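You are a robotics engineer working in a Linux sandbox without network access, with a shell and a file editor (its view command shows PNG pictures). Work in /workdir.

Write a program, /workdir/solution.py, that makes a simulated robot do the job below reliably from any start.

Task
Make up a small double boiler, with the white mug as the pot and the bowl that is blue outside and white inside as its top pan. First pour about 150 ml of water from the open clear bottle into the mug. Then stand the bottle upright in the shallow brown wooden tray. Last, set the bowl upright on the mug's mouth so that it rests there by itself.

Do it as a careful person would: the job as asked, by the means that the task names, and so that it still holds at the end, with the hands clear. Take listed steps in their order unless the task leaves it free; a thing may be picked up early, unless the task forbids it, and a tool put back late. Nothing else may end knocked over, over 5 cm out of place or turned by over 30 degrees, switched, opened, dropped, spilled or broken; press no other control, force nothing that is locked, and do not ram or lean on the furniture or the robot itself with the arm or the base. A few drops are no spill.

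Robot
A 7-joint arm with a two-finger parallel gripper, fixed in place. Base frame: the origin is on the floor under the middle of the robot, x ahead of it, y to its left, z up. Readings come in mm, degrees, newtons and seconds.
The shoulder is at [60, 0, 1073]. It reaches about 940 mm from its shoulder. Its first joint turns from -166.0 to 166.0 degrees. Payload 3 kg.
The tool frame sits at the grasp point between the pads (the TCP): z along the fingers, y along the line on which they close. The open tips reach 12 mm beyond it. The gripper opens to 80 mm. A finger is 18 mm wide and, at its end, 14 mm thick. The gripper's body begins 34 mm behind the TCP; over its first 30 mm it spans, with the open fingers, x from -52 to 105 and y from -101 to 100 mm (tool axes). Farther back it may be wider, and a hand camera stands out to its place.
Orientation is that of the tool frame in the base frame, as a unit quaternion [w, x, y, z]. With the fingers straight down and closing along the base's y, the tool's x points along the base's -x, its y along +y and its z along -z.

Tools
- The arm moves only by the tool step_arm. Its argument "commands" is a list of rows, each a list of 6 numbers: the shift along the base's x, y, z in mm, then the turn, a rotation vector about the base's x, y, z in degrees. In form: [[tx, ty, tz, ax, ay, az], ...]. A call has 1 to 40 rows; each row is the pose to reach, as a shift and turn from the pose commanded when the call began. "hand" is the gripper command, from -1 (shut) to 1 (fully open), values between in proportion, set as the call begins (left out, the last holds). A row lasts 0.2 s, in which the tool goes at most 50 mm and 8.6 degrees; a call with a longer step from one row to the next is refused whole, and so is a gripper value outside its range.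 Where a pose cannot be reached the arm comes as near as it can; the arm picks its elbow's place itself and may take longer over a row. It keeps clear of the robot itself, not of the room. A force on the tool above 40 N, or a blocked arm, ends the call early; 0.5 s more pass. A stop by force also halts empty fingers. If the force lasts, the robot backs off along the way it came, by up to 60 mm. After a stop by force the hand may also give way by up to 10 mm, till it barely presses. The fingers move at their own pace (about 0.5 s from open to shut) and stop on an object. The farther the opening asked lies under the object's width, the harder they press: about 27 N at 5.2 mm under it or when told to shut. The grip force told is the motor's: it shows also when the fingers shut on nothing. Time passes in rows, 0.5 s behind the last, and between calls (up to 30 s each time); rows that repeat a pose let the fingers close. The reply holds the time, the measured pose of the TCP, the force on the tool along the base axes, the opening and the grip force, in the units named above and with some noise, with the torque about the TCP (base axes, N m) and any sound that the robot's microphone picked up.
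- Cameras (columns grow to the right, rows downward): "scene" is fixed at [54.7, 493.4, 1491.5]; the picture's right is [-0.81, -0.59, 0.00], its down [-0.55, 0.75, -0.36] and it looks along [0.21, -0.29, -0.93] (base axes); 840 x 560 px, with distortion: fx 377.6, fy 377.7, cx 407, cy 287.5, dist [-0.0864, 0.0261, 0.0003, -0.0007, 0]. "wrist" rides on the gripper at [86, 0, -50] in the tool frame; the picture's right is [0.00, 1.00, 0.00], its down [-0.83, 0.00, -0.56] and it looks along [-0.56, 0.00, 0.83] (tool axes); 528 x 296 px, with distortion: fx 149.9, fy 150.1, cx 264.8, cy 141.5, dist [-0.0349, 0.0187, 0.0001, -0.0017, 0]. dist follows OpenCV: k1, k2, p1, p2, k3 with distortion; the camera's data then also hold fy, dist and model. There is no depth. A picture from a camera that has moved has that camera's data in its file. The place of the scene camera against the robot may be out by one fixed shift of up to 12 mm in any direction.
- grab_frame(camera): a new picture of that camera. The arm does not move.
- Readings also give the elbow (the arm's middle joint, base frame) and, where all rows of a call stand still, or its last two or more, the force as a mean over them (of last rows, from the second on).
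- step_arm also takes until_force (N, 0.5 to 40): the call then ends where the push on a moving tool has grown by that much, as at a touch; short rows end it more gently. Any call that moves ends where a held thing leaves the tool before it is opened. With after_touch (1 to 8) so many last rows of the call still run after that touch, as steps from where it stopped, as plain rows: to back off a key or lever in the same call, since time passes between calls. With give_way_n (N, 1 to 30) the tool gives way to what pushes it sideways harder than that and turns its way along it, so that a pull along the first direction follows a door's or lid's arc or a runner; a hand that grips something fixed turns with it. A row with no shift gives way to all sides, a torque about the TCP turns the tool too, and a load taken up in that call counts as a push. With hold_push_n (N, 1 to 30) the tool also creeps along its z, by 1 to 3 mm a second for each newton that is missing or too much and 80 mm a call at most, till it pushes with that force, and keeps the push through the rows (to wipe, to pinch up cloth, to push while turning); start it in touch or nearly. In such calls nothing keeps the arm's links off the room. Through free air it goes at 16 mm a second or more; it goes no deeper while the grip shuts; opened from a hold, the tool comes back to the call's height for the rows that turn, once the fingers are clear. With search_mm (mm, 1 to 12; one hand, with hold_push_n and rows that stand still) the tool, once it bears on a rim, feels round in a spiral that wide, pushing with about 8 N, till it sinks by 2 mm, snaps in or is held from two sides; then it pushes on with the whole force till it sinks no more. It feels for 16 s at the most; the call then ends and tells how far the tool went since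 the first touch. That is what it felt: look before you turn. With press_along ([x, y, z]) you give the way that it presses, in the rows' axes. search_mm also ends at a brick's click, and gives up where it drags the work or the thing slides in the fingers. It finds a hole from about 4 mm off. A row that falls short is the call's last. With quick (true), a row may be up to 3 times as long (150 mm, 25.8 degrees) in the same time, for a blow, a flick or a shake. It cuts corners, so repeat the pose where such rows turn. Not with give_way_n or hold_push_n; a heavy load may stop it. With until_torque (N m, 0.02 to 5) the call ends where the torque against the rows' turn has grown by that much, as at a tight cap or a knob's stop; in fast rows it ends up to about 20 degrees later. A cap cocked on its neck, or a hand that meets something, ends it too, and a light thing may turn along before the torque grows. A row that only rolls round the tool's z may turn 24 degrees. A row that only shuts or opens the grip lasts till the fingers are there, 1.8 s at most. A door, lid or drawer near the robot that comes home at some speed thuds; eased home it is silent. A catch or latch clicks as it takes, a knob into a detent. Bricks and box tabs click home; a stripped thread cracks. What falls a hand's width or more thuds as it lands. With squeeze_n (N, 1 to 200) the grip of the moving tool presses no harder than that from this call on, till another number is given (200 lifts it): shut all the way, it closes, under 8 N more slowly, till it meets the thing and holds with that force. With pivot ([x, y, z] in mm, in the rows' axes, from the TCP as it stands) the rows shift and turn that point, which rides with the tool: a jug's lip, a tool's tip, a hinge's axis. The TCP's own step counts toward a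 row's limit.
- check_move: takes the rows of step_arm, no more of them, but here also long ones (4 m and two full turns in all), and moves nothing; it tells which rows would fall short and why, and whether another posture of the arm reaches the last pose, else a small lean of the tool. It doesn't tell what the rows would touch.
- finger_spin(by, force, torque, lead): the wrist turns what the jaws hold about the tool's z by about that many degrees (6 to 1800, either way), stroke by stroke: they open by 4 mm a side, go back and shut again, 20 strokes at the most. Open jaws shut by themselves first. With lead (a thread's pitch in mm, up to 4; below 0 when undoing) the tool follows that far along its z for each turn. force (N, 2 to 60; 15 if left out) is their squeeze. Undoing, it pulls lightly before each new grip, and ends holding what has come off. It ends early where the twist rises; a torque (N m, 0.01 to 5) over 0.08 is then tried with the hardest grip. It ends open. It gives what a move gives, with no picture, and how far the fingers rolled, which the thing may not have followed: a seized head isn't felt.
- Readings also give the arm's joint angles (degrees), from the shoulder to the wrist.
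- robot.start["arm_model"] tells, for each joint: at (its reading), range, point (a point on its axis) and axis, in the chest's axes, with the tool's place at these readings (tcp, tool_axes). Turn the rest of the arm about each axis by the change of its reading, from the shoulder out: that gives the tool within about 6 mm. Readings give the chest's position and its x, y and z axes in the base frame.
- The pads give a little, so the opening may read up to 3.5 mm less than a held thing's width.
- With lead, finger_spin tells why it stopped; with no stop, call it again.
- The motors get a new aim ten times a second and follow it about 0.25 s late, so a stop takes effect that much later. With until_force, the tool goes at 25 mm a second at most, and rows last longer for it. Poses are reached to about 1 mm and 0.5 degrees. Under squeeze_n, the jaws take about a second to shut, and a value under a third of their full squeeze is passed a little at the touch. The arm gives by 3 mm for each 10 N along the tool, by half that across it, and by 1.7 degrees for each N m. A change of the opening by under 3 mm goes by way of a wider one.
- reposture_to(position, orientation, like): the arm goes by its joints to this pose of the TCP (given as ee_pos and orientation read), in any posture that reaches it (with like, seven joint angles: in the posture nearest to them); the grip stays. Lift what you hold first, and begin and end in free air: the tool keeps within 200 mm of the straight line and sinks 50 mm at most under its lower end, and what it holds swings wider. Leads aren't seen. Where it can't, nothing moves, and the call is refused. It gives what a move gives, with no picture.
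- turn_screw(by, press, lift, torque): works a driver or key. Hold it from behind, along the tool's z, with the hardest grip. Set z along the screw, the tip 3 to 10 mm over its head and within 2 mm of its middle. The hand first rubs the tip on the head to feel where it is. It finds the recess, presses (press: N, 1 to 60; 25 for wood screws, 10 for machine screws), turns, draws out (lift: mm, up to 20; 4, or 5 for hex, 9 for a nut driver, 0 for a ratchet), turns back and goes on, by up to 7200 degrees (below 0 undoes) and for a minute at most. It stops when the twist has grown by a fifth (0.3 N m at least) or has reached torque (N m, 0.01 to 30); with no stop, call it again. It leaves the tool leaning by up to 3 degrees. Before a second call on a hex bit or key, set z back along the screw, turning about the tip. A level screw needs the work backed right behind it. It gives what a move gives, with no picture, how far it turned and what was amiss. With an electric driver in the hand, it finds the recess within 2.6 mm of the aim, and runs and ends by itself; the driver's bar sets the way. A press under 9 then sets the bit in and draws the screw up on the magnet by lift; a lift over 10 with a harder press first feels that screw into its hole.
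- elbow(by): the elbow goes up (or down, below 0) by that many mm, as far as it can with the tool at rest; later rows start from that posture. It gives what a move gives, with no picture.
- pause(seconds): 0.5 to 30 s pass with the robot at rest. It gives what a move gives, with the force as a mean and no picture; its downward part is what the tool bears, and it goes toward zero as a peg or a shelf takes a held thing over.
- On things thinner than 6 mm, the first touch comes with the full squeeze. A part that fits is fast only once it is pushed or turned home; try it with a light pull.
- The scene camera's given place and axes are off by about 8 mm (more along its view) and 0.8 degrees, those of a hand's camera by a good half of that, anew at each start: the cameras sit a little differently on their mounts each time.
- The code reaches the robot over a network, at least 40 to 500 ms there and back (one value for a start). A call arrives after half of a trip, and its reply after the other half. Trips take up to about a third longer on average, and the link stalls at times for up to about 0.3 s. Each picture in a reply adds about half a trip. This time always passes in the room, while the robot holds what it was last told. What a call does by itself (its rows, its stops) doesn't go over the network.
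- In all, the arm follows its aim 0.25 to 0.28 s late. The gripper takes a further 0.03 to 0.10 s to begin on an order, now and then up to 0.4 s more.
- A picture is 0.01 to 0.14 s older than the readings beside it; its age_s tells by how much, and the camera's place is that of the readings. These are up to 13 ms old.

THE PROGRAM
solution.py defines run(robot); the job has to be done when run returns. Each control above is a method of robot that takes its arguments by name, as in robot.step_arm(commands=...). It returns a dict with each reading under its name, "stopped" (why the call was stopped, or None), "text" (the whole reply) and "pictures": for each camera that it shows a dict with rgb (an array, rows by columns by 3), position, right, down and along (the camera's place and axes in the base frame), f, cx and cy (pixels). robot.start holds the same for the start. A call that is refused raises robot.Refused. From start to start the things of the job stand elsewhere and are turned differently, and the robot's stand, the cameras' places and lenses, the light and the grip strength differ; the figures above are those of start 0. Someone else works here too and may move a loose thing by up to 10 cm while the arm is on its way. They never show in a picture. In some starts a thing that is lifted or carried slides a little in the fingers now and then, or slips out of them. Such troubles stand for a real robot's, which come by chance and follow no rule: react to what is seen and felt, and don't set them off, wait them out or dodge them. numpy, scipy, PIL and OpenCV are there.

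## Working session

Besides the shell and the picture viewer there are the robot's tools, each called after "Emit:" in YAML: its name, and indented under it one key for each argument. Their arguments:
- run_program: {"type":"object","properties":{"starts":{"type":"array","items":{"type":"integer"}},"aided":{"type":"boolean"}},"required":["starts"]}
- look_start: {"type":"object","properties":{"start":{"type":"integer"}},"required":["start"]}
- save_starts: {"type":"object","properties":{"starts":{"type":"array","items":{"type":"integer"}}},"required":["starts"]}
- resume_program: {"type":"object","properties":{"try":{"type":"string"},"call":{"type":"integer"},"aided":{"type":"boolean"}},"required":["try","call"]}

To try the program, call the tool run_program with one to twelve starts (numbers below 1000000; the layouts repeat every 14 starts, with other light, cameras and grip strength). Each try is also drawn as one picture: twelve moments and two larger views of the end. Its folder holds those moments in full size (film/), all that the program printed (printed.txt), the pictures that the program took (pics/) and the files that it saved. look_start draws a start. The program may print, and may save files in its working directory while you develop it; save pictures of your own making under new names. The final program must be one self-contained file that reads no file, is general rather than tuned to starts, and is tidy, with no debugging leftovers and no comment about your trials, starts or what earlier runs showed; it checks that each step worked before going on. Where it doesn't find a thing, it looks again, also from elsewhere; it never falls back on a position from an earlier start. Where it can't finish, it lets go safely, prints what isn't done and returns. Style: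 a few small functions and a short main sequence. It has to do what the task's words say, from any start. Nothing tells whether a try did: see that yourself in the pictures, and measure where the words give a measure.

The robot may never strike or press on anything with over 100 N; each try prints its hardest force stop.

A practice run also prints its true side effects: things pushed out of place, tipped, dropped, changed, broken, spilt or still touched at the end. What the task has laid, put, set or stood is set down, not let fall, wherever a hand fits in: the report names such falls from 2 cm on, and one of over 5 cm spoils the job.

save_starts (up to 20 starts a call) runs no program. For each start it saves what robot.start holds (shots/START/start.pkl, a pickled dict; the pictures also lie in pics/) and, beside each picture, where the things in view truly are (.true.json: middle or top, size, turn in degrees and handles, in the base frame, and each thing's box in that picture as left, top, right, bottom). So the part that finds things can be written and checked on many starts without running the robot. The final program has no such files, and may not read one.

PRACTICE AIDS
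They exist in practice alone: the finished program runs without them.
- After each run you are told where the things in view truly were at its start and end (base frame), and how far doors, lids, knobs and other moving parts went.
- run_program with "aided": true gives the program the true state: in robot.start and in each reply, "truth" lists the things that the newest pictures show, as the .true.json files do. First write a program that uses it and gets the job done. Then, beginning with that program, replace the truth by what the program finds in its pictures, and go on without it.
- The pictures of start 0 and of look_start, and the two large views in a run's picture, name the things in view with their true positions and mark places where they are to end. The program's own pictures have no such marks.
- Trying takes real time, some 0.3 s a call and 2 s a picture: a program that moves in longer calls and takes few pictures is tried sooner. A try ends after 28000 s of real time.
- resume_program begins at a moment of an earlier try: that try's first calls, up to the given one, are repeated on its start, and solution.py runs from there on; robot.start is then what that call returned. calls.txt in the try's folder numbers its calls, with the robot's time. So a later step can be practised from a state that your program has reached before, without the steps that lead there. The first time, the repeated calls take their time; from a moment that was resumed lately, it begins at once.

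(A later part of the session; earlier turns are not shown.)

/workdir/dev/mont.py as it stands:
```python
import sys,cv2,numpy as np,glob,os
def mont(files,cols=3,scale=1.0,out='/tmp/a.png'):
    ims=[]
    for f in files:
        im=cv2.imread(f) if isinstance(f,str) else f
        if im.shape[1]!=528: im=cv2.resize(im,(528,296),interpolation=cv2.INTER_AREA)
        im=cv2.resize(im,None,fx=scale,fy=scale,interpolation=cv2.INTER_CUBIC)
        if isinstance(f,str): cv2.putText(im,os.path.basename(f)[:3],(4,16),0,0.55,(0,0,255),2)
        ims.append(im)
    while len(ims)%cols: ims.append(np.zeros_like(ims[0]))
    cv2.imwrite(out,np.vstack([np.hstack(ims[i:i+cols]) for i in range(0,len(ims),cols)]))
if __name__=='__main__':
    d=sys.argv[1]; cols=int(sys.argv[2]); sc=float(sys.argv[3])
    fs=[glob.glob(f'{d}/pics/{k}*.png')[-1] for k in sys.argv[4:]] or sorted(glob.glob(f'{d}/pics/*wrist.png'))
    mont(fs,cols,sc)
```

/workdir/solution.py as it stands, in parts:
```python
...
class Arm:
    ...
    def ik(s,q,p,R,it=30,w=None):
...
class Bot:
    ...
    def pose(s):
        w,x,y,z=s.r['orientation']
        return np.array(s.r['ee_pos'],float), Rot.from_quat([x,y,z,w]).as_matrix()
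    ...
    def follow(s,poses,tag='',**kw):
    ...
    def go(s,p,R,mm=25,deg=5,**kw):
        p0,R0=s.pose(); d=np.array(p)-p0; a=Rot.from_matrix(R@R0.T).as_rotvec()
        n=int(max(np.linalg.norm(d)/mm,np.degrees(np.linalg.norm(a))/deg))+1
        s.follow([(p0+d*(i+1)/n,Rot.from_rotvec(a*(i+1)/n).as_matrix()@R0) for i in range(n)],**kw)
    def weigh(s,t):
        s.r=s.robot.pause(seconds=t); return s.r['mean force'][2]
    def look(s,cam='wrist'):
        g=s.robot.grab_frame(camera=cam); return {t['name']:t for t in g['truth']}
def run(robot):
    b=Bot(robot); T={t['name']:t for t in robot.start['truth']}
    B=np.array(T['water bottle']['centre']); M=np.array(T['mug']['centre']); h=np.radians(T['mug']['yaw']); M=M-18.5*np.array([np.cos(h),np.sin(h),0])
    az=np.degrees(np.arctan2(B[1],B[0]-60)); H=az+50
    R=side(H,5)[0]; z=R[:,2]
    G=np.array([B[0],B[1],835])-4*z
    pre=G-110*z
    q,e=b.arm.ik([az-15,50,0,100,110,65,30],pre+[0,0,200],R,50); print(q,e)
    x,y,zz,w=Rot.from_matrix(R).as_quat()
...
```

View /tmp/a.png

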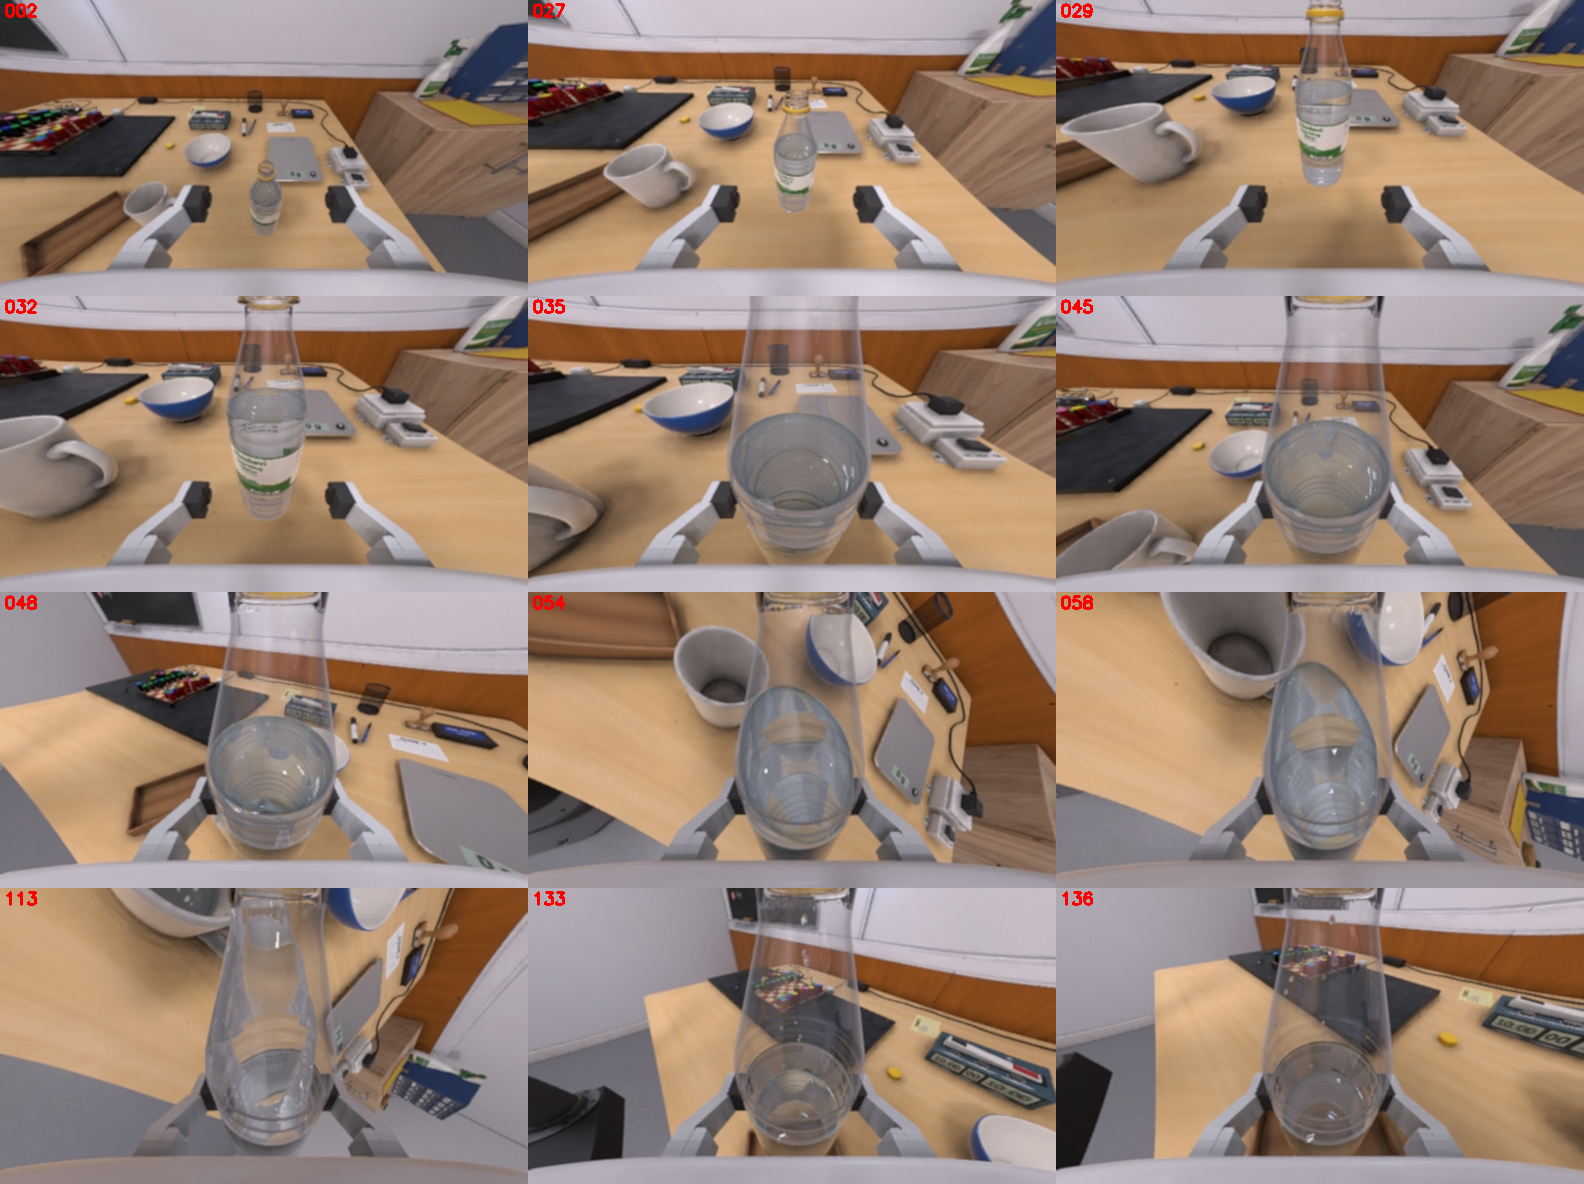

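```bash
cd /workdir/dev; cat > cam.py <<'EOF'
import numpy as np, cv2, json
def load(f):
    p=json.load(open(f.replace('.png','.json')))
    p={k:(np.array(v) if isinstance(v,list) else v) for k,v in p.items()}
    p['rgb']=cv2.imread(f)[:,:,::-1].copy(); return p
def project(p,X):
    c=(np.asarray(X,float)-p['position'])@np.array([p['right'],p['down'],p['along']]).T
    x,y=c[...,0]/c[...,2],c[...,1]/c[...,2]; r2=x*x+y*y; k1,k2,p1,p2,k3=p['dist']
    g=1+k1*r2+k2*r2*r2+k3*r2**3
    return np.stack([p['cx']+p['f']*(x*g+2*p1*x*y+p2*(r2+2*x*x)),p['cy']+p['fy']*(y*g+p1*(r2+2*y*y)+2*p2*x*y)],-1)
def circ(c,r,z,n=90):
    a=np.linspace(0,2*np.pi,n); return np.c_[c[0]+r*np.cos(a),c[1]+r*np.sin(a),z+0*a]
def overlay(p,curves,size=520,pad=8,draw=True):
    uv=[project(p,c) for c in curves]; al=np.vstack(uv); lo=al.min(0)-pad; hi=al.max(0)+pad
    s=size/(hi-lo).max(); mid=(lo+hi)/2
    Mx=np.array([[s,0,size/2-s*mid[0]],[0,s,size/2-s*mid[1]]])
    im=cv2.warpAffine(p['rgb'][:,:,::-1],Mx,(size,size),flags=cv2.INTER_CUBIC)
    if draw:
      for u in uv:
        for x in (u-mid)*s+size/2: cv2.circle(im,tuple(int(round(v)) for v in x),1,(0,0,255),-1)
    return im
EOF
python3 - <<'EOF'
from cam import *
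d='../runs/003_start0/pics/'
bowl=[circ((420,680),r,740+z,40) for r,z in ((75,68),(70,50),(60,33),(45,17),(28,6),(28,0))]
mug=[circ((350,480),r,740+z,40) for r,z in ((39,95),(35,95),(39,20),(33,0))]
bot=[circ((611,469),r,740+z,24) for r,z in ((13,213),(16,195),(32,130),(32,95),(32,45),(32,10))]
a=[overlay(load(d+'035_wrist.png'),bowl),overlay(load(d+'029_wrist.png'),mug),overlay(load(d+'029_wrist.png'),bot)]
b=[overlay(load('../shots/1/pics/000_scene.png'),[circ((778,184),r,740+z,40) for r,z in ((75,68),(28,0))],draw=False),overlay(load(d+'054_wrist.png'),mug),overlay(load(d+'027_wrist.png'),bot)]
cv2.imwrite('/tmp/a.png',np.vstack([np.hstack(a),np.hstack(b)]))
EOF
```

```text
(no output)
```

View /tmp/a.png

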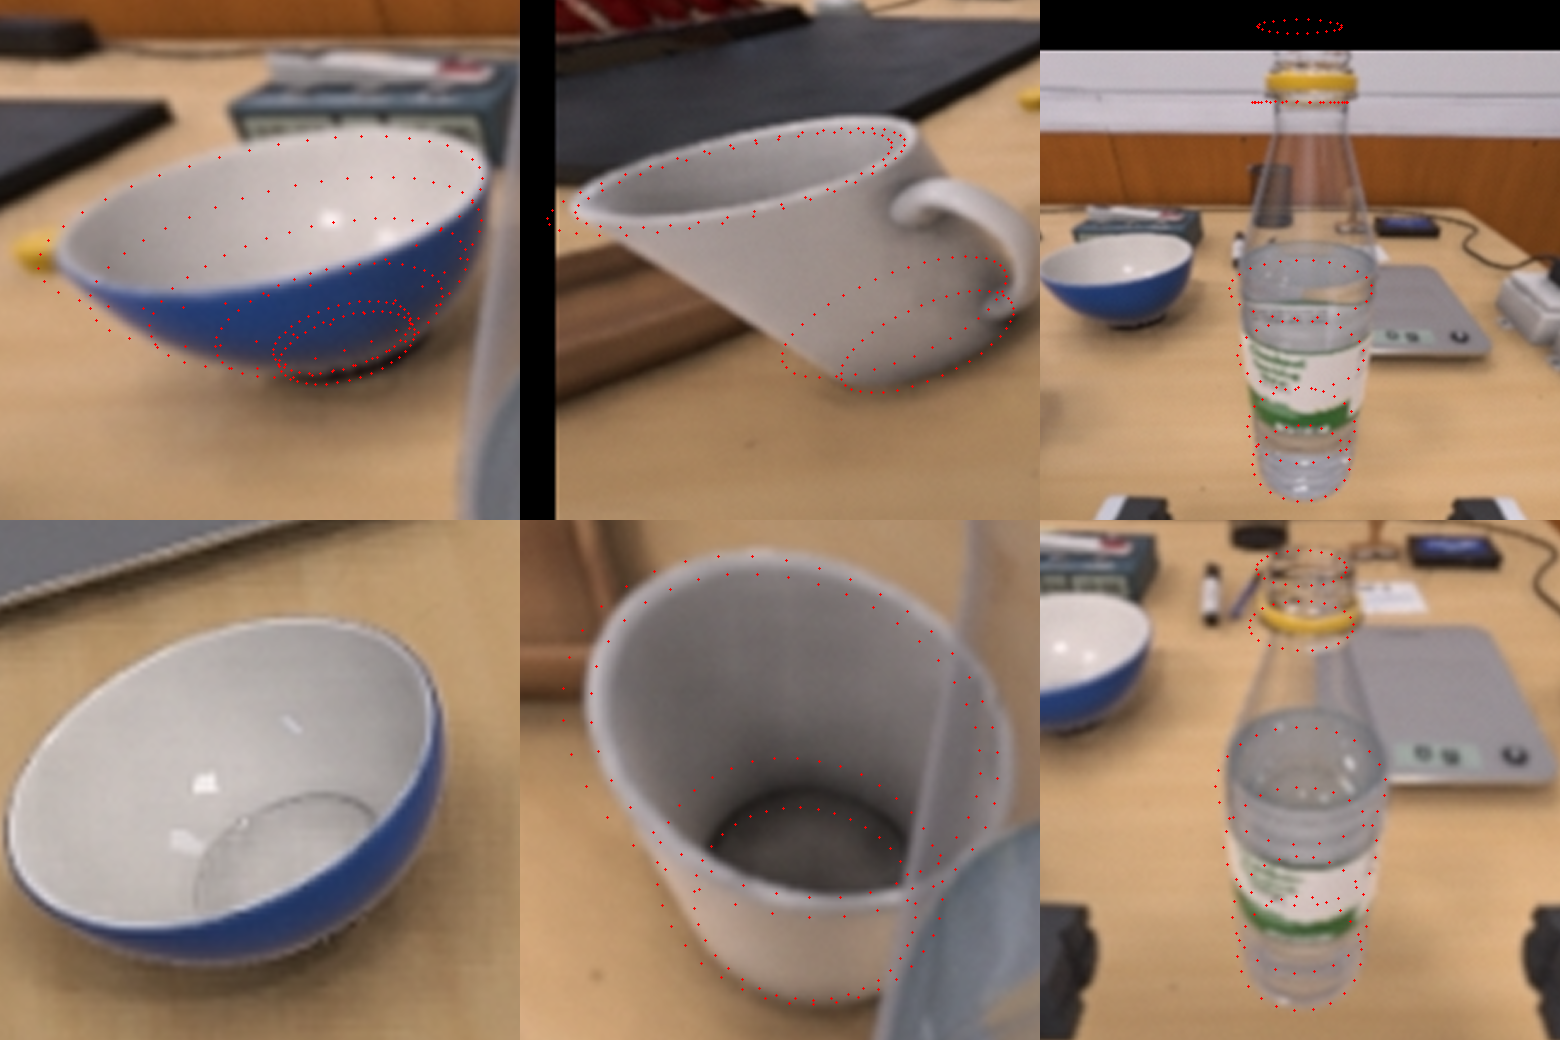

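```bash
cd /workdir; python3 - <<'EOF'
s=open('solution.py').read()
head=s[:s.index('def run(robot)')]
open('dev/head.py','w').write(head)
open('solution.py','w').write(head+'''
def rim(deg,lean,sign):
    u=np.array([np.cos(np.radians(deg)),np.sin(np.radians(deg)),0]); l=np.radians(lean)
    z=-np.cos(l)*np.array([0,0,1])-np.sin(l)*u; y=sign*(np.cos(l)*u-np.sin(l)*np.array([0,0,1]))
    return u,np.c_[np.cross(y,z),y,z]
def run(robot):
    import json
    b=Bot(robot) if 'arm_model' in robot.start else None
    T=b.look()
    C=np.array([420,680,808.]); M=np.array([349.5,480,835.])
    u,R=rim(-20,20,-1); z=R[:,2]; print(R)
    G=C+73*u+13*z
    b.go(b.pose()[0]+[0,0,80],b.pose()[1],tag='up')
    q,e=b.arm.ik([45,30,0,90,0,80,0],G-200*z,R,50); print(q,e)
    x,y,zz,w=Rot.from_matrix(R).as_quat()
    b.r=robot.reposture_to(position=list(G-200*z),orientation=[w,x,y,zz],like=list(q[0]))
    b.look()
    b.go(G-70*z,R,hand=0,tag='pre'); b.look()
    b.go(G,R,mm=10,tag='at'); b.look()
    b.follow([(G,R)]*5,hand=-1,tag='shut'); print(b.look()['bowl'],b.weigh(2))
    b.go(G+[0,0,20],R,mm=4,tag='lift'); print(b.weigh(3),b.r['moment'],b.look()['bowl'])
    b.go(G+[0,0,130],R,tag='lift'); print(b.weigh(10),b.r['moment'],b.look()['bowl']); b.look('scene')
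    P=G-C+M+[0,0,68]
    b.go(P+[0,0,40],R,tag='over'); print(b.weigh(3),b.r['moment'],b.look()['bowl']); b.look('scene')
    b.go(P+[0,0,-25],R,mm=2,until_force=2,tag='down');  print(b.weigh(3),b.r['moment'],b.look()['bowl'])
    b.follow([b.pose()]*5,hand=0,tag='open'); print(b.look()['bowl'])
    b.go(b.pose()[0]-70*z,R,mm=10,tag='out'); print(b.look()['bowl'])
    b.go(b.pose()[0]+[0,0,100],R,tag='up'); print(b.look()['bowl'])
''')
EOF
```

```text
(no output)
```

Emit:
resume_program:
  try: "003_start0"
  call: 114
  aided: true

```text
start 0: the program crashed; ended at 239 s after 3 calls; force stops 0; side effects: none; picture: runs/004_start0/film.png
truly, at the start (base frame, mm): water bottle middle [611.0, 469.0, 846.0], turned -28.0 degrees; mug middle [368.0, 480.0, 787.0], turned 0.0 degrees; piece tray top [190.0, 454.0, 745.0], turned -124.0 degrees; bowl middle [420.0, 680.0, 774.0], turned 0.0 degrees
truly, at the end (base frame, mm): water bottle middle [191.0, 452.0, 851.0], turned 23.0 degrees; mug middle [368.0, 480.0, 787.0], turned 0.0 degrees; bowl middle [420.0, 680.0, 774.0], turned 0.0 degrees; piece tray middle [190.0, 454.0, 751.0], turned -124.0 degrees
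truly, parts that move: kitchen scale tare button slides from 0 (shut) to 2 (open) mm: -0 at the start, -0 to -0 on the way, -0 at the end; work light switch turns from -10 (shut) to 10 (open) degrees: 10 at the start, 10 to 10 on the way, 10 at the end; top desk pedestal drawer slides from 0 (shut) to 455 (open) mm: 0 at the start, 0 to 0 on the way, 0 at the end
[[-0.3 -0.9 -0.3]
 [-0.9  0.3  0.1]
 [ 0.   0.3 -0.9]]
up t 238.4 err [-0.2  0.2  1.4] [ 0.1 -0.   0.1] q [ 25.5 -10.   11.2 140.8  79.3  97.5  47.2] pred [ 25.6  -9.9  11.2 140.9  79.3  97.4  47.1] w 79.9 0.0 None
[[ 43.5  70.2  18.2  21.2   1.1  95.8 -18.7]] [28.3]
Traceback (most recent call last):
  File "solution.py", line 74, in run
    b.r=robot.reposture_to(position=list(G-200*z),orientation=[w,x,y,zz],like=list(q[0]))
        ~~~~~~~~~~~~~~~~~~^^^^^^^^^^^^^^^^^^^^^^^^^^^^^^^^^^^^^^^^^^^^^^^^^^^^^^^^^^^^^^^
Refused: it found no way there; nothing moved
```

```bash
cd /workdir/dev; python3 - <<'EOF'
from cam import *
import pickle
from scipy.spatial.transform import Rotation as Rot
def box(lo,hi):
    P=[]
    for ax in range(3):
        for a in (lo,hi):
            for b in (lo,hi):
                o=[i for i in range(3) if i!=ax]
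                for t in np.linspace(lo[ax],hi[ax],12):
                    p=np.zeros(3); p[ax]=t; p[o[0]]=a[o[0]]; p[o[1]]=b[o[1]]; P.append(p)
    return np.array(P)
ims=[]
for i in (7,8,5,4,13,10):
    s=pickle.load(open(f'../shots/{i}/start.pkl','rb')); w,x,y,z=s['orientation']; R=Rot.from_quat([x,y,z,w]).as_matrix()
    c=[box([-30,-101,-100],[30,101,-34])@R.T+s['ee_pos'],box([65,-18,-75],[105,18,-34])@R.T+s['ee_pos'],np.array([[0,0,12.]])@R.T+s['ee_pos']]
    ims.append(overlay(load(f'../shots/{i}/pics/000_scene.png'),c,size=480,pad=35))
cv2.imwrite('/tmp/a.png',np.vstack([np.hstack(ims[:3]),np.hstack(ims[3:])]))
EOF
```

```text
(no output)
```

View /tmp/a.png

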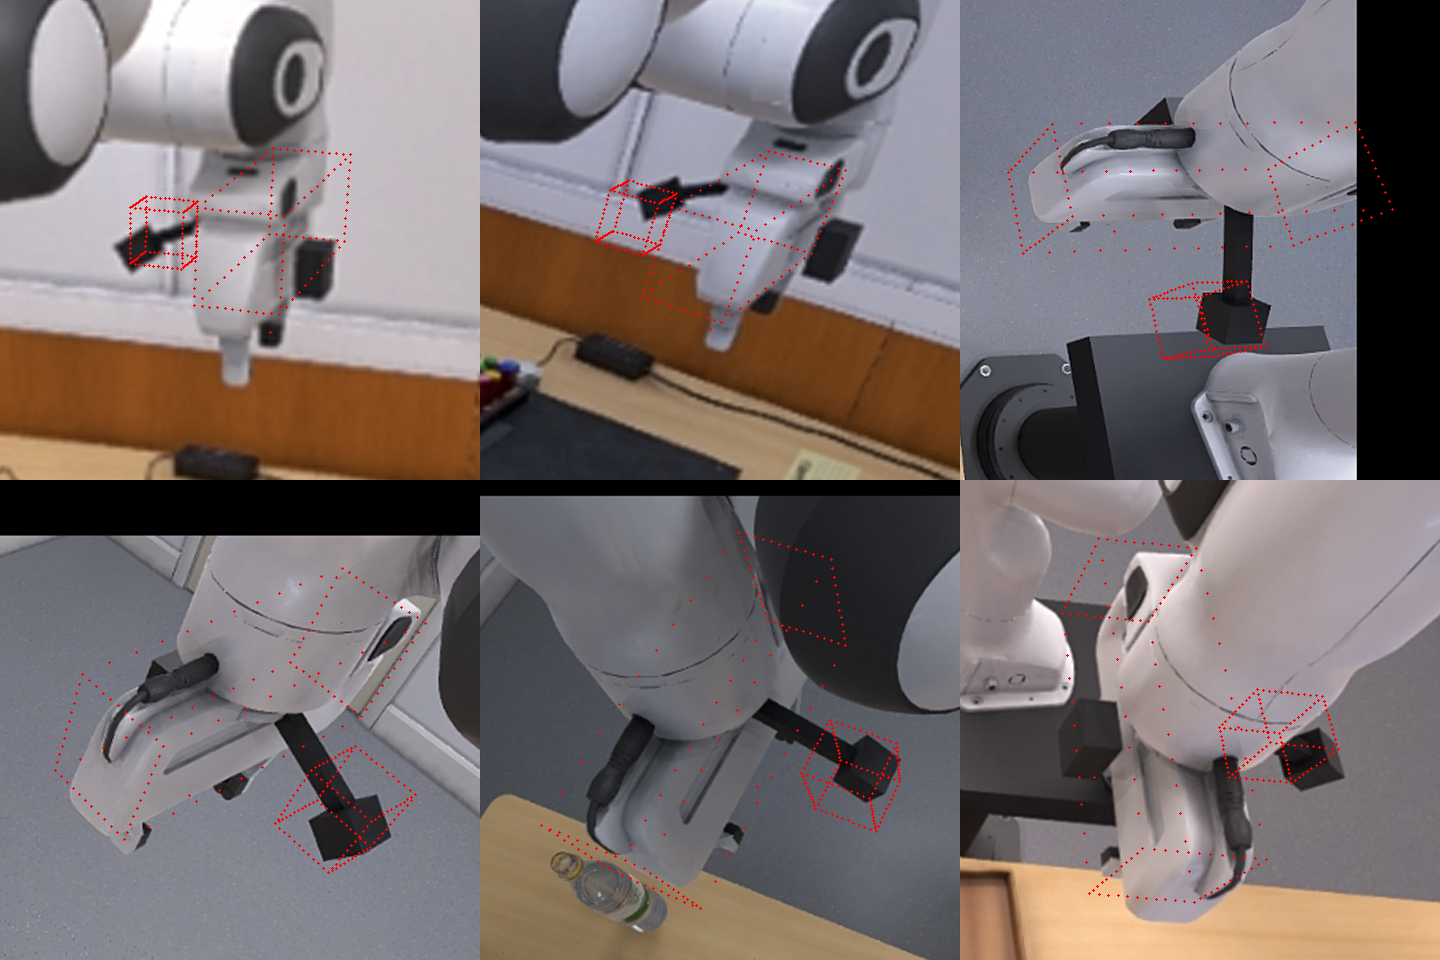

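```bash
cd /workdir/dev
cat > motion.py <<'EOF'
import cv2
import numpy as np
from scipy.optimize import minimize
from scipy.spatial.transform import Rotation

DESK = 740.0
UP = np.array([0.0, 0.0, 1.0])
AXIS = np.array([60.0, 0.0, 0.0])
CRUISE = 1110.0
GRIP_HEIGHT = 92.0
LIP = 213.0

HAND = np.array([(x, y, -47, 13) for x in (-9, 9) for y in (-89, -60, 60, 89)]
                + [(0, y, -78, 31) for y in (-72, -36, 0, 36, 72)]
                + [(-36, 0, -60, 24), (90, 0, -57, 24), (0, -62, -128, 30), (0, -47, 0, 13), (0, 47, 0, 13)]
                + [(0, 0, z, 50) for z in (-135, -185, -235)], float)


class Trouble(Exception):
    pass


def pose(position=(0, 0, 0), rotation=np.eye(3)):
    T = np.eye(4)
    T[:3, :3], T[:3, 3] = rotation, position
    return T


def turn(axis, degrees):
    return Rotation.from_rotvec(np.multiply(axis, degrees), degrees=True).as_matrix()


def toward(degrees):
    return turn(UP, degrees)[:, 0]


def bearing(p):
    return np.degrees(np.arctan2(p[1] - AXIS[1], p[0] - AXIS[0]))


def shifted(T, shift):
    return pose(shift) @ T


def at_height(T, z):
    return shifted(T, UP * (z - T[2, 3]))


def gap(A, B):
    return np.r_[B[:3, 3] - A[:3, 3], Rotation.from_matrix(B[:3, :3] @ A[:3, :3].T).as_rotvec(degrees=True)]


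def sweep(A, B, n):
    a, b = bearing(A[:3, 3]), bearing(B[:3, 3])
    spin = lambda degrees: pose(AXIS, turn(UP, degrees)) @ pose(-AXIS)
    d = gap(A, spin(a - b) @ B)
    return [spin((b - a) * s) @ pose(A[:3, 3] + d[:3] * s, turn(d[3:], s) @ A[:3, :3]) for s in np.arange(1, n + 1) / n]


class Kinematics:
    def __init__(self, start):
        model, chest = start["arm_model"], np.array(start["chest position"])
        self.zero, (self.low, self.high) = np.array(model["at"]), np.array(model["range"]).T
        self.points, self.axes = model["point"] + chest, np.array(model["axis"])
        self.tool = pose(model["tcp"] + chest, np.array(model["tool_axes"]).T)

    def forward(self, q):
        T, points, axes = np.tile(np.eye(4), (len(q), 1, 1)), [], []
        for i, (point, axis) in enumerate(zip(self.points, self.axes)):
            points.append(T[:, :3, :3] @ point + T[:, :3, 3])
            axes.append(T[:, :3, :3] @ axis)
            T[:, :3, :3] = T[:, :3, :3] @ turn(axis, q[:, i:i + 1] - self.zero[i])
            T[:, :3, 3] = points[-1] - T[:, :3, :3] @ point
        return np.stack(points, 1), np.stack(axes, 1), T @ self.tool

    def follow(self, q, goals, rounds=4):
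        for _ in range(rounds):
            points, axes, T = self.forward(q)
            twist = Rotation.from_matrix(goals[:, :3, :3] @ T[:, :3, :3].swapaxes(1, 2)).as_rotvec()
            error = np.c_[(goals - T)[:, :3, 3] / 300, twist]
            Jt = np.concatenate([np.cross(axes, T[:, None, :3, 3] - points) / 300, axes], 2)
            step = (Jt @ np.linalg.solve(Jt.swapaxes(1, 2) @ Jt + 1e-3 * np.eye(6), error[..., None]))[..., 0]
            q = np.clip(q + np.degrees(step / np.maximum(1, 3 * abs(step).max(1, keepdims=True))), self.low, self.high)
        return q, 300 * np.linalg.norm(error, axis=1)

    def balls(self, q, carried):
        points, axes, T = self.forward(q)
        wrist, forearm, side = points[:, 4], axes[:, 4], axes[:, 5]
        links = [wrist, wrist + 80 * side, wrist + 70 * side - 100 * forearm, wrist - 210 * forearm, points[:, 3]]
        local = np.vstack([HAND, *carried])
        centres = local[:, :3] @ T[:, :3, :3].swapaxes(1, 2) + T[:, None, :3, 3]
        return np.concatenate([np.stack(links, 1), centres], 1), np.r_[58, 55, 42, 62, 90, local[:, 3]]

    def rate(self, q, routes, obstacles, carried=()):
        q = np.tile(q, (len(routes), 1))
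        here = self.forward(q[:1])[2][0]
        paths = np.array([sum((sweep(A, B, 6) for A, B in zip([here] + r, r)), []) for r in routes])
        miss, slack, room = 0, np.inf, np.inf
        for goals in paths.swapaxes(0, 1):
            q, error = self.follow(q, goals)
            centres, radii = self.balls(q, carried)
            out = np.linalg.norm(centres[:, :, None, :2] - obstacles[:, :2], axis=3) - obstacles[:, 2]
            over = centres[:, :, None, 2] - obstacles[:, 3]
            distance = np.hypot(np.maximum(out, 0), np.maximum(over, 0)) - radii[:, None]
            room = np.minimum(room, distance.min(1))
            miss = np.maximum(miss, error)
            slack = np.minimum(slack, np.minimum(np.minimum(q - self.low, self.high - q).min(1), q[:, 3] - 22))
        cost = (np.maximum(40 - room, 0) ** 2).sum(1) + np.maximum(25 - slack, 0) ** 2 + 100 * miss
        self.info = (miss, slack, room, q)
        return np.where((miss < 4) & (slack > 1) & (room.min(1) > 0), cost, np.inf)


def side_grip(heading, pitch=6.0):
    return turn(UP, heading) @ turn([0, 1, 0], pitch) @ np.array([[0, 0, 1], [0, -1, 0], [1, 0, 0]])


def survey_pose(azimuth, radius=500.0, height=1160.0, lean=15.0):
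    return pose(AXIS + radius * toward(azimuth) + height * UP, turn(UP, azimuth) @ turn([0, 1, 0], 180 + lean))


def bottle_grip(foot, heading):
    return pose(foot + GRIP_HEIGHT * UP - 4 * toward(heading), side_grip(heading))


def bottle_route(foot, heading):
    G = bottle_grip(foot, heading)
    near = shifted(G, -75 * toward(heading))
    return [at_height(near, CRUISE), shifted(near, [0, 0, 130]), near, G, shifted(G, [0, 0, 130])]


def pour_pose(mug, heading, aside, tilt):
    d = toward(heading + aside)
    lip = mug + d * np.interp(tilt, [0, 60], [-70, -12]) + UP * np.interp(tilt, [0, 45, 60, 72, 85], [340, 215, 172, 142, 125])
    upright = pose([0, 0, 0], turn(UP, heading))
    bottle = pose(lip, turn(np.cross(UP, d), tilt)) @ pose(-13 * d - LIP * UP) @ upright
    return bottle


def rim_grip(foot, side, sign, lean=20.0):
    R = turn(UP, side) @ turn([0, 1, 0], lean) @ np.array([[0, sign, 0], [sign, 0, 0], [0, 0, -1]])
    return pose(foot + 73 * toward(side) + 68 * UP + 13 * R[:, 2], R)
EOF
cat > t2.py <<'EOF'
import pickle, json, sys, time
from motion import *
np.set_printoptions(precision=0,suppress=True,linewidth=200)
def layout(i):
    T={}
    for t in json.load(open(f'../shots/{i}/pics/000_scene.true.json'))['things']:
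        T.setdefault(t['name'],t)
    f=lambda v: np.array([v[0],v[1],DESK])
    m=T['mug']
    return dict(bottle=f(T['water bottle']['centre']),mug=f(m['centre'])-18.5*toward(m['yaw']),bowl=f(T['bowl']['centre']),tray=f(T['piece tray']['top'])),m['yaw']
def obst(L,yaw,skip,handle=True):
    o={'desk':[(0,0,5000,DESK)],'bottle':[(*L['bottle'][:2],32,958)],'mug':[(*L['mug'][:2],39,835),(*(L['mug']+58*toward(yaw))[:2],20,828)] if handle else [(*L['mug'][:2],78,835)],'bowl':[(*L['bowl'][:2],75,808)],'tray':[(*L['tray'][:2],88,762)]}
    return np.array(sum((v for k,v in o.items() if k not in skip),[]))
def show(tag,K,c,opts):
    i=c.argmin(); miss,slack,room,q=K.info
    print(f'   {tag:7s} n_ok {np.isfinite(c).sum():3d} best {opts[i]} cost {c[i]:.0f} miss {miss[i]:.1f} slack {slack[i]:.0f} room {room[i]} q {q[i]}')
    return opts[i],q[i]
for i in range(14):
    s=pickle.load(open(f'../shots/{i}/start.pkl','rb')); K=Kinematics(s); L,yaw=layout(i); print(i); t0=time.time()
    az=bearing(L['bottle'])
    q=K.follow(np.array([[az,0,0,110,0,80,0.]]),survey_pose(az)[None],30)[0][0]
    opts=list(range(-120,121,10))
    h,q=show('grasp',K,K.rate(q,[bottle_route(L['bottle'],az+h) for h in opts],obst(L,yaw,['bottle'])),opts)
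    held=np.linalg.inv(bottle_grip(np.zeros(3),0))
    car=[np.r_[(held@[0,0,z,1])[:3],r] for z,r in ((33,33),(65,33),(95,33),(125,33),(160,24),(198,16))]
    az=bearing(L['mug']); opts=[(h,a) for h in range(-120,121,15) for a in (-40,40)]
    (h,a),q=show('pour',K,K.rate(q,[[pour_pose(L['mug'],az+h,a,t)@np.linalg.inv(held) for t in (0,45,72,88,45,0)] for h,a in opts],obst(L,yaw,['bottle']),car),opts)
    az=bearing(L['tray']); opts=list(range(-120,121,10))
    def tr(h):
        r=bottle_route(L['tray']+5*UP,az+h); return r[::-1]
    h,q=show('tray',K,K.rate(q,[tr(h) for h in opts],obst(L,yaw,['bottle'])),opts)
    L['bottle']=L['tray']
    az=bearing(L['bowl']); opts=[(h,s) for h in range(0,360,15) for s in (-1,1)]
    q=K.follow(np.array([[az,0,0,110,0,80,0.]]),survey_pose(az)[None],30)[0][0]
    def br(h,s):
        G=rim_grip(L['bowl'],az+h,s); near=G@pose([0,0,-70]); return [shifted(near,[0,0,160]),near,G,shifted(G,[0,0,140])]
    (h,sg),q=show('bowl',K,K.rate(q,[br(*o) for o in opts],obst(L,yaw,['bowl'])),opts)
    az2=bearing(L['mug']); opts=list(range(-180,180,15))
    def pr(h):
        G=rim_grip(L['mug']+85*UP,az2+h,sg); near=G@pose([0,0,-70]); return [shifted(G,[0,0,55]),G,near,shifted(near,[0,0,100])]
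    car=[np.r_[(np.linalg.inv(rim_grip(np.zeros(3),0,sg))@np.r_[50*toward(a)+50*UP,1])[:3],30] for a in range(0,360,45)]
    h,q=show('put',K,K.rate(q,[pr(o) for o in opts],obst(L,yaw,['bowl','mug']),car),opts)
print(time.time()-t0)
EOF
python3 t2.py
```

```text
0
   grasp   n_ok   7 best 50 cost 2 miss 0.0 slack 48 room [ 38. 132.  98. 173. 242.] q [ 31.  35.  -3. 104. 109.  69.  40.]
   pour    n_ok  10 best (105, -40) cost 234 miss 0.0 slack 30 room [ 64.  25.  38. 153. 128.] q [ 33.  40.  -2.  94.  54. 115.  35.]
   tray    n_ok   9 best -120 cost 345 miss 0.0 slack 30 room [ 43.  73.  80. 125.  21.] q [ 74.  38.  36.  82. -61. 145. -35.]
   bowl    n_ok  12 best (120, 1) cost 177 miss 0.0 slack 47 room [ 27.  44.  46.  87. 116.] q [ 68.  38.   2.  86. -26.  51.  -7.]
   put     n_ok  15 best 45 cost 0 miss 0.0 slack 62 room [105.  47.  85.] q [75. 26. -8. 84. -8. 86. 55.]
1
   grasp   n_ok   8 best 50 cost 2 miss 0.0 slack 46 room [ 38. 189. 155. 230. 493.] q [-23.  37.  -2. 100. 108.  68.  41.]
   pour    n_ok  10 best (105, -40) cost 228 miss 0.0 slack 29 room [ 64.  25.  40. 154. 318.] q [-18.  37.  -1.  99.  51. 114.  32.]
   tray    n_ok  14 best 100 cost 343 miss 0.0 slack 46 room [43. 44. 84. 87. 21.] q [  5.  12.  17. 116.  53. 117.  42.]
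   bowl    n_ok  14 best (120, 1) cost 177 miss 0.0 slack 52 room [ 27. 183.  50.  92. 224.] q [ 20.  33.   2.  94. -27.  48.  -5.]
   put     n_ok  23 best 75 cost 0 miss 0.0 slack 56 room [105. 160. 222.] q [ 27.  10.  -3. 109. -18.  72.  36.]
2
   grasp   n_ok  12 best 60 cost 2 miss 0.0 slack 53 room [ 38. 273. 236. 243. 407.] q [ -4.  30.  -5. 113.  99.  79.  38.]
   pour    n_ok   8 best (90, -40) cost 418 miss 0.0 slack 17 room [ 64.  25.  29. 127. 146.] q [  8.  22.   2. 125.  57. 102.  28.]
   tray    n_ok   4 best -90 cost 388 miss 0.4 slack 30 room [ 43.  74.  79. 118.  21.] q [ 50.  33.  53. 100. -84. 129. -46.]
   bowl    n_ok  22 best (240, -1) cost 177 miss 0.0 slack 59 room [ 27. 171.  54.  40. 171.] q [ 33.  25.  -3. 107.  29.  44.   1.]
   put     n_ok  16 best -90 cost 0 miss 0.0 slack 39 room [105.  67.  90.] q [ 28.  -4.  -1. 127.  21.  65. -27.]
3
   grasp   n_ok   8 best 50 cost 2 miss 0.0 slack 51 room [ 38.  78.  59. 197. 330.] q [ 36.  32.  -3. 109. 109.  70.  38.]
   pour    n_ok   8 best (105, -40) cost 236 miss 0.0 slack 29 room [ 64.  25.  37. 153. 287.] q [ 36.  60.  -2.  60.  63. 120.  50.]
   tray    n_ok   9 best 60 cost 344 miss 0.0 slack 36 room [ 43.  75.  89. 166.  21.] q [ 55.  -4.   5. 137.  85.  87.  47.]
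   bowl    n_ok   6 best (135, 1) cost 329 miss 0.0 slack 23 room [ 27. 117.  28.  58. 190.] q [ 67.  59.   3.  50. -21.  60. -30.]
   put     n_ok  17 best 135 cost 0 miss 0.0 slack 47 room [105. 105. 152.] q [ 67.   7.   2. 117. -23.  46. -21.]
4
   grasp   n_ok   7 best 40 cost 2 miss 0.0 slack 36 room [ 38. 220. 186. 264. 357.] q [ 26.  48.  -0.  82. 115.  54.  45.]
   pour    n_ok   9 best (105, -40) cost 230 miss 0.0 slack 29 room [ 64.  25.  38. 154. 163.] q [ 31.  51.   1.  76.  57. 117.  43.]
   tray    n_ok   7 best 60 cost 343 miss 0.0 slack 29 room [ 43.  48.  98. 179.  21.] q [ 37. -10.   1. 144.  82.  90.  46.]
   bowl    n_ok   9 best (120, 1) cost 177 miss 0.0 slack 32 room [ 27.  53.  49.  90. 164.] q [ 67.  54.   2.  58. -23.  62. -12.]
   put     n_ok  16 best 45 cost 0 miss 0.0 slack 34 room [105. 103. 107.] q [71. 44. -8. 56. -7. 97. 52.]
5
   grasp   n_ok   5 best 80 cost 345 miss 0.0 slack 25 room [ 38.  59.  22.  97. 226.] q [38. 54. -0. 72. 82. 92. 54.]
   pour    n_ok   8 best (105, -40) cost 253 miss 0.0 slack 30 room [ 64.  25.  35. 123. 161.] q [ 39.  55.  -2.  69.  60. 119.  46.]
   tray    n_ok   5 best 40 cost 343 miss 0.0 slack 26 room [ 43.  44.  92. 170.  21.] q [ 53. -14.   6. 148. 106.  68.  45.]
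   bowl    n_ok   9 best (225, 1) cost 211 miss 0.0 slack 33 room [ 27. 135.  63.  35. 207.] q [  51.   52.   14.   64.    6.   52. -146.]
   put     n_ok  14 best -180 cost 0 miss 0.0 slack 35 room [105.  83. 103.] q [ 67.  -5.  -3. 135.  -1.  30. -90.]
6
   grasp   n_ok   5 best 50 cost 2 miss 0.0 slack 36 room [ 38.  86.  48.  66. 394.] q [ 36.  47.  -0.  83. 106.  64.  48.]
   pour    n_ok   9 best (105, -40) cost 228 miss 0.0 slack 31 room [ 64.  25.  40. 105. 327.] q [ 31.  44.  -5.  87.  57. 117.  37.]
   tray    n_ok  15 best 120 cost 343 miss 0.0 slack 49 room [ 43.  74.  87. 117.  21.] q [ 59.  23.  13. 100.  43. 129.  39.]
   bowl    n_ok  12 best (120, 1) cost 177 miss 0.0 slack 43 room [ 27. 194.  52.  94. 246.] q [ 65.  43.   2.  77. -25.  54.  -9.]
   put     n_ok  22 best 60 cost 0 miss 0.0 slack 59 room [105. 215. 249.] q [ 72.  26.  -7.  85. -12.  82.  44.]
7
   grasp   n_ok   5 best 80 cost 184 miss 0.0 slack 32 room [ 38.  65.  27.  97. 193.] q [36. 48. -2. 81. 82. 93. 50.]
   pour    n_ok   9 best (105, -40) cost 243 miss 0.0 slack 31 room [ 64.  25.  36. 120. 135.] q [ 37.  47.  -4.  83.  58. 118.  39.]
   tray    n_ok   2 best 20 cost 874 miss 0.0 slack 16 room [ 43.  19.  92. 170.  21.] q [ 57. -24.  10. 155. 135.  47.  36.]
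   bowl    n_ok   7 best (240, 1) cost 182 miss 0.1 slack 38 room [ 27. 122.  78.  70. 176.] q [  47.   48.   13.   70.   11.   55. -164.]
   put     n_ok  10 best -165 cost 0 miss 0.0 slack 28 room [105.  52.  86.] q [  50.  -11.    8.  141.   15.   32. -120.]
8
   grasp   n_ok  14 best 90 cost 2 miss 0.0 slack 49 room [ 38.  40.  50. 190.  82.] q [ 45.  22. -12. 125.  68. 102.  29.]
   pour    n_ok  11 best (90, -40) cost 241 miss 0.0 slack 21 room [ 64.  25.  43. 156. 110.] q [ 45.  33.  -9. 108.  66. 107.  33.]
   tray    n_ok   8 best -120 cost 347 miss 0.0 slack 33 room [ 43.  66.  83. 129.  21.] q [ 82.  35.  29.  84. -58. 142. -36.]
   bowl    n_ok  14 best (105, 1) cost 177 miss 0.0 slack 35 room [ 27.  77.  65. 109. 141.] q [ 76.  51.   1.  63. -23.  66.   3.]
   put     n_ok  16 best 30 cost 0 miss 0.0 slack 44 room [105.  53.  86.] q [77. 36. -7. 68. -4. 94. 65.]
9
   grasp   n_ok   6 best 30 cost 8 miss 0.0 slack 23 room [ 38. 197. 161. 185. 291.] q [ 40.  59.  -0.  62. 121.  40.  48.]
   pour    n_ok   8 best (105, -40) cost 254 miss 0.0 slack 30 room [ 64.  25.  35. 150. 164.] q [ 39.  55.  -2.  69.  60. 119.  45.]
   tray    n_ok   7 best 60 cost 343 miss 0.0 slack 29 room [ 43.  62.  97. 176.  21.] q [ 47. -10.  -3. 144.  82.  89.  46.]
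   bowl    n_ok   9 best (225, 1) cost 211 miss 0.0 slack 33 room [ 27. 137.  63.  35. 227.] q [  51.   52.   14.   64.    6.   52. -146.]
   put     n_ok  14 best -165 cost 0 miss 0.0 slack 37 room [105.  56. 110.] q [  50.   -4.   10.  133.   13.   32. -118.]
10
   grasp   n_ok   8 best 50 cost 2 miss 0.0 slack 52 room [ 38. 109.  88. 198. 365.] q [ 27.  29.  -4. 114. 109.  71.  36.]
   pour    n_ok   9 best (105, -40) cost 228 miss 0.0 slack 30 room [ 64.  25.  40. 155. 284.] q [ 29.  44.  -2.  87.  56. 116.  37.]
   tray    n_ok  11 best 80 cost 343 miss 0.0 slack 31 room [ 43.  43.  90. 169.  21.] q [ 45.  -4.   5. 136.  64. 108.  42.]
   bowl    n_ok  12 best (120, 1) cost 177 miss 0.0 slack 43 room [ 27. 156.  52.  94. 220.] q [ 65.  43.   2.  77. -25.  54.  -9.]
   put     n_ok  22 best 60 cost 0 miss 0.0 slack 59 room [105. 180. 216.] q [ 72.  26.  -7.  85. -12.  82.  44.]
11
   grasp   n_ok   6 best 40 cost 2 miss 0.0 slack 40 room [ 38.  90.  52. 102. 446.] q [ -5.  43.  -1.  89. 117.  56.  42.]
   pour    n_ok  10 best (105, -40) cost 239 miss 0.0 slack 31 room [ 64.  25.  37. 129. 333.] q [ -9.  49.  -3.  78.  59. 118.  41.]
   tray    n_ok  11 best 100 cost 343 miss 0.0 slack 40 room [43. 73. 81. 80. 21.] q [ 17.  32.  12.  88.  60. 115.  54.]
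   bowl    n_ok   9 best (120, 1) cost 177 miss 0.0 slack 35 room [ 27. 167.  46.  86. 212.] q [ 25.  51.   2.  63. -23.  60. -12.]
   put     n_ok  21 best 60 cost 0 miss 0.0 slack 46 room [105. 179. 232.] q [ 31.  32.  -6.  75. -12.  86.  42.]
12
   grasp   n_ok   5 best 80 cost 2 miss 0.0 slack 34 room [ 38.  79.  40. 110. 457.] q [-13.  47.  -3.  84.  82.  93.  48.]
   pour    n_ok   9 best (105, -40) cost 231 miss 0.0 slack 31 room [ 64.  25.  38. 123. 356.] q [-11.  43.  -4.  90.  56. 117.  36.]
   tray    n_ok  16 best 110 cost 343 miss 0.0 slack 46 room [ 43.  73.  82. 131.  21.] q [ 18.  25.  15.  98.  50. 122.  46.]
   bowl    n_ok  12 best (120, 1) cost 177 miss 0.0 slack 45 room [ 27. 212.  47.  88. 249.] q [ 23.  41.   2.  81. -25.  53.  -8.]
   put     n_ok  22 best 75 cost 0 miss 0.0 slack 62 room [105. 190. 252.] q [ 30.  17.  -4.  99. -17.  75.  34.]
13
   grasp   n_ok   8 best 40 cost 2 miss 0.0 slack 42 room [ 38. 158. 130. 229. 305.] q [ 29.  38.  -2.  99. 119.  59.  38.]
   pour    n_ok   9 best (105, -40) cost 230 miss 0.0 slack 30 room [ 64.  25.  38. 154. 154.] q [ 31.  51.  -0.  76.  58. 117.  43.]
   tray    n_ok   2 best 20 cost 586 miss 0.0 slack 16 room [ 43.  27.  88. 144.  21.] q [ 50. -14.  16. 145. 137.  46.  34.]
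   bowl    n_ok   4 best (240, 1) cost 192 miss 0.2 slack 31 room [ 27. 121.  74.  63. 172.] q [  45.   55.   14.   59.    8.   60. -162.]
   put     n_ok  12 best -135 cost 0 miss 0.0 slack 44 room [105.  79.  95.] q [  30.    0.   17.  126.   23.   45. -160.]
1.547015905380249
```

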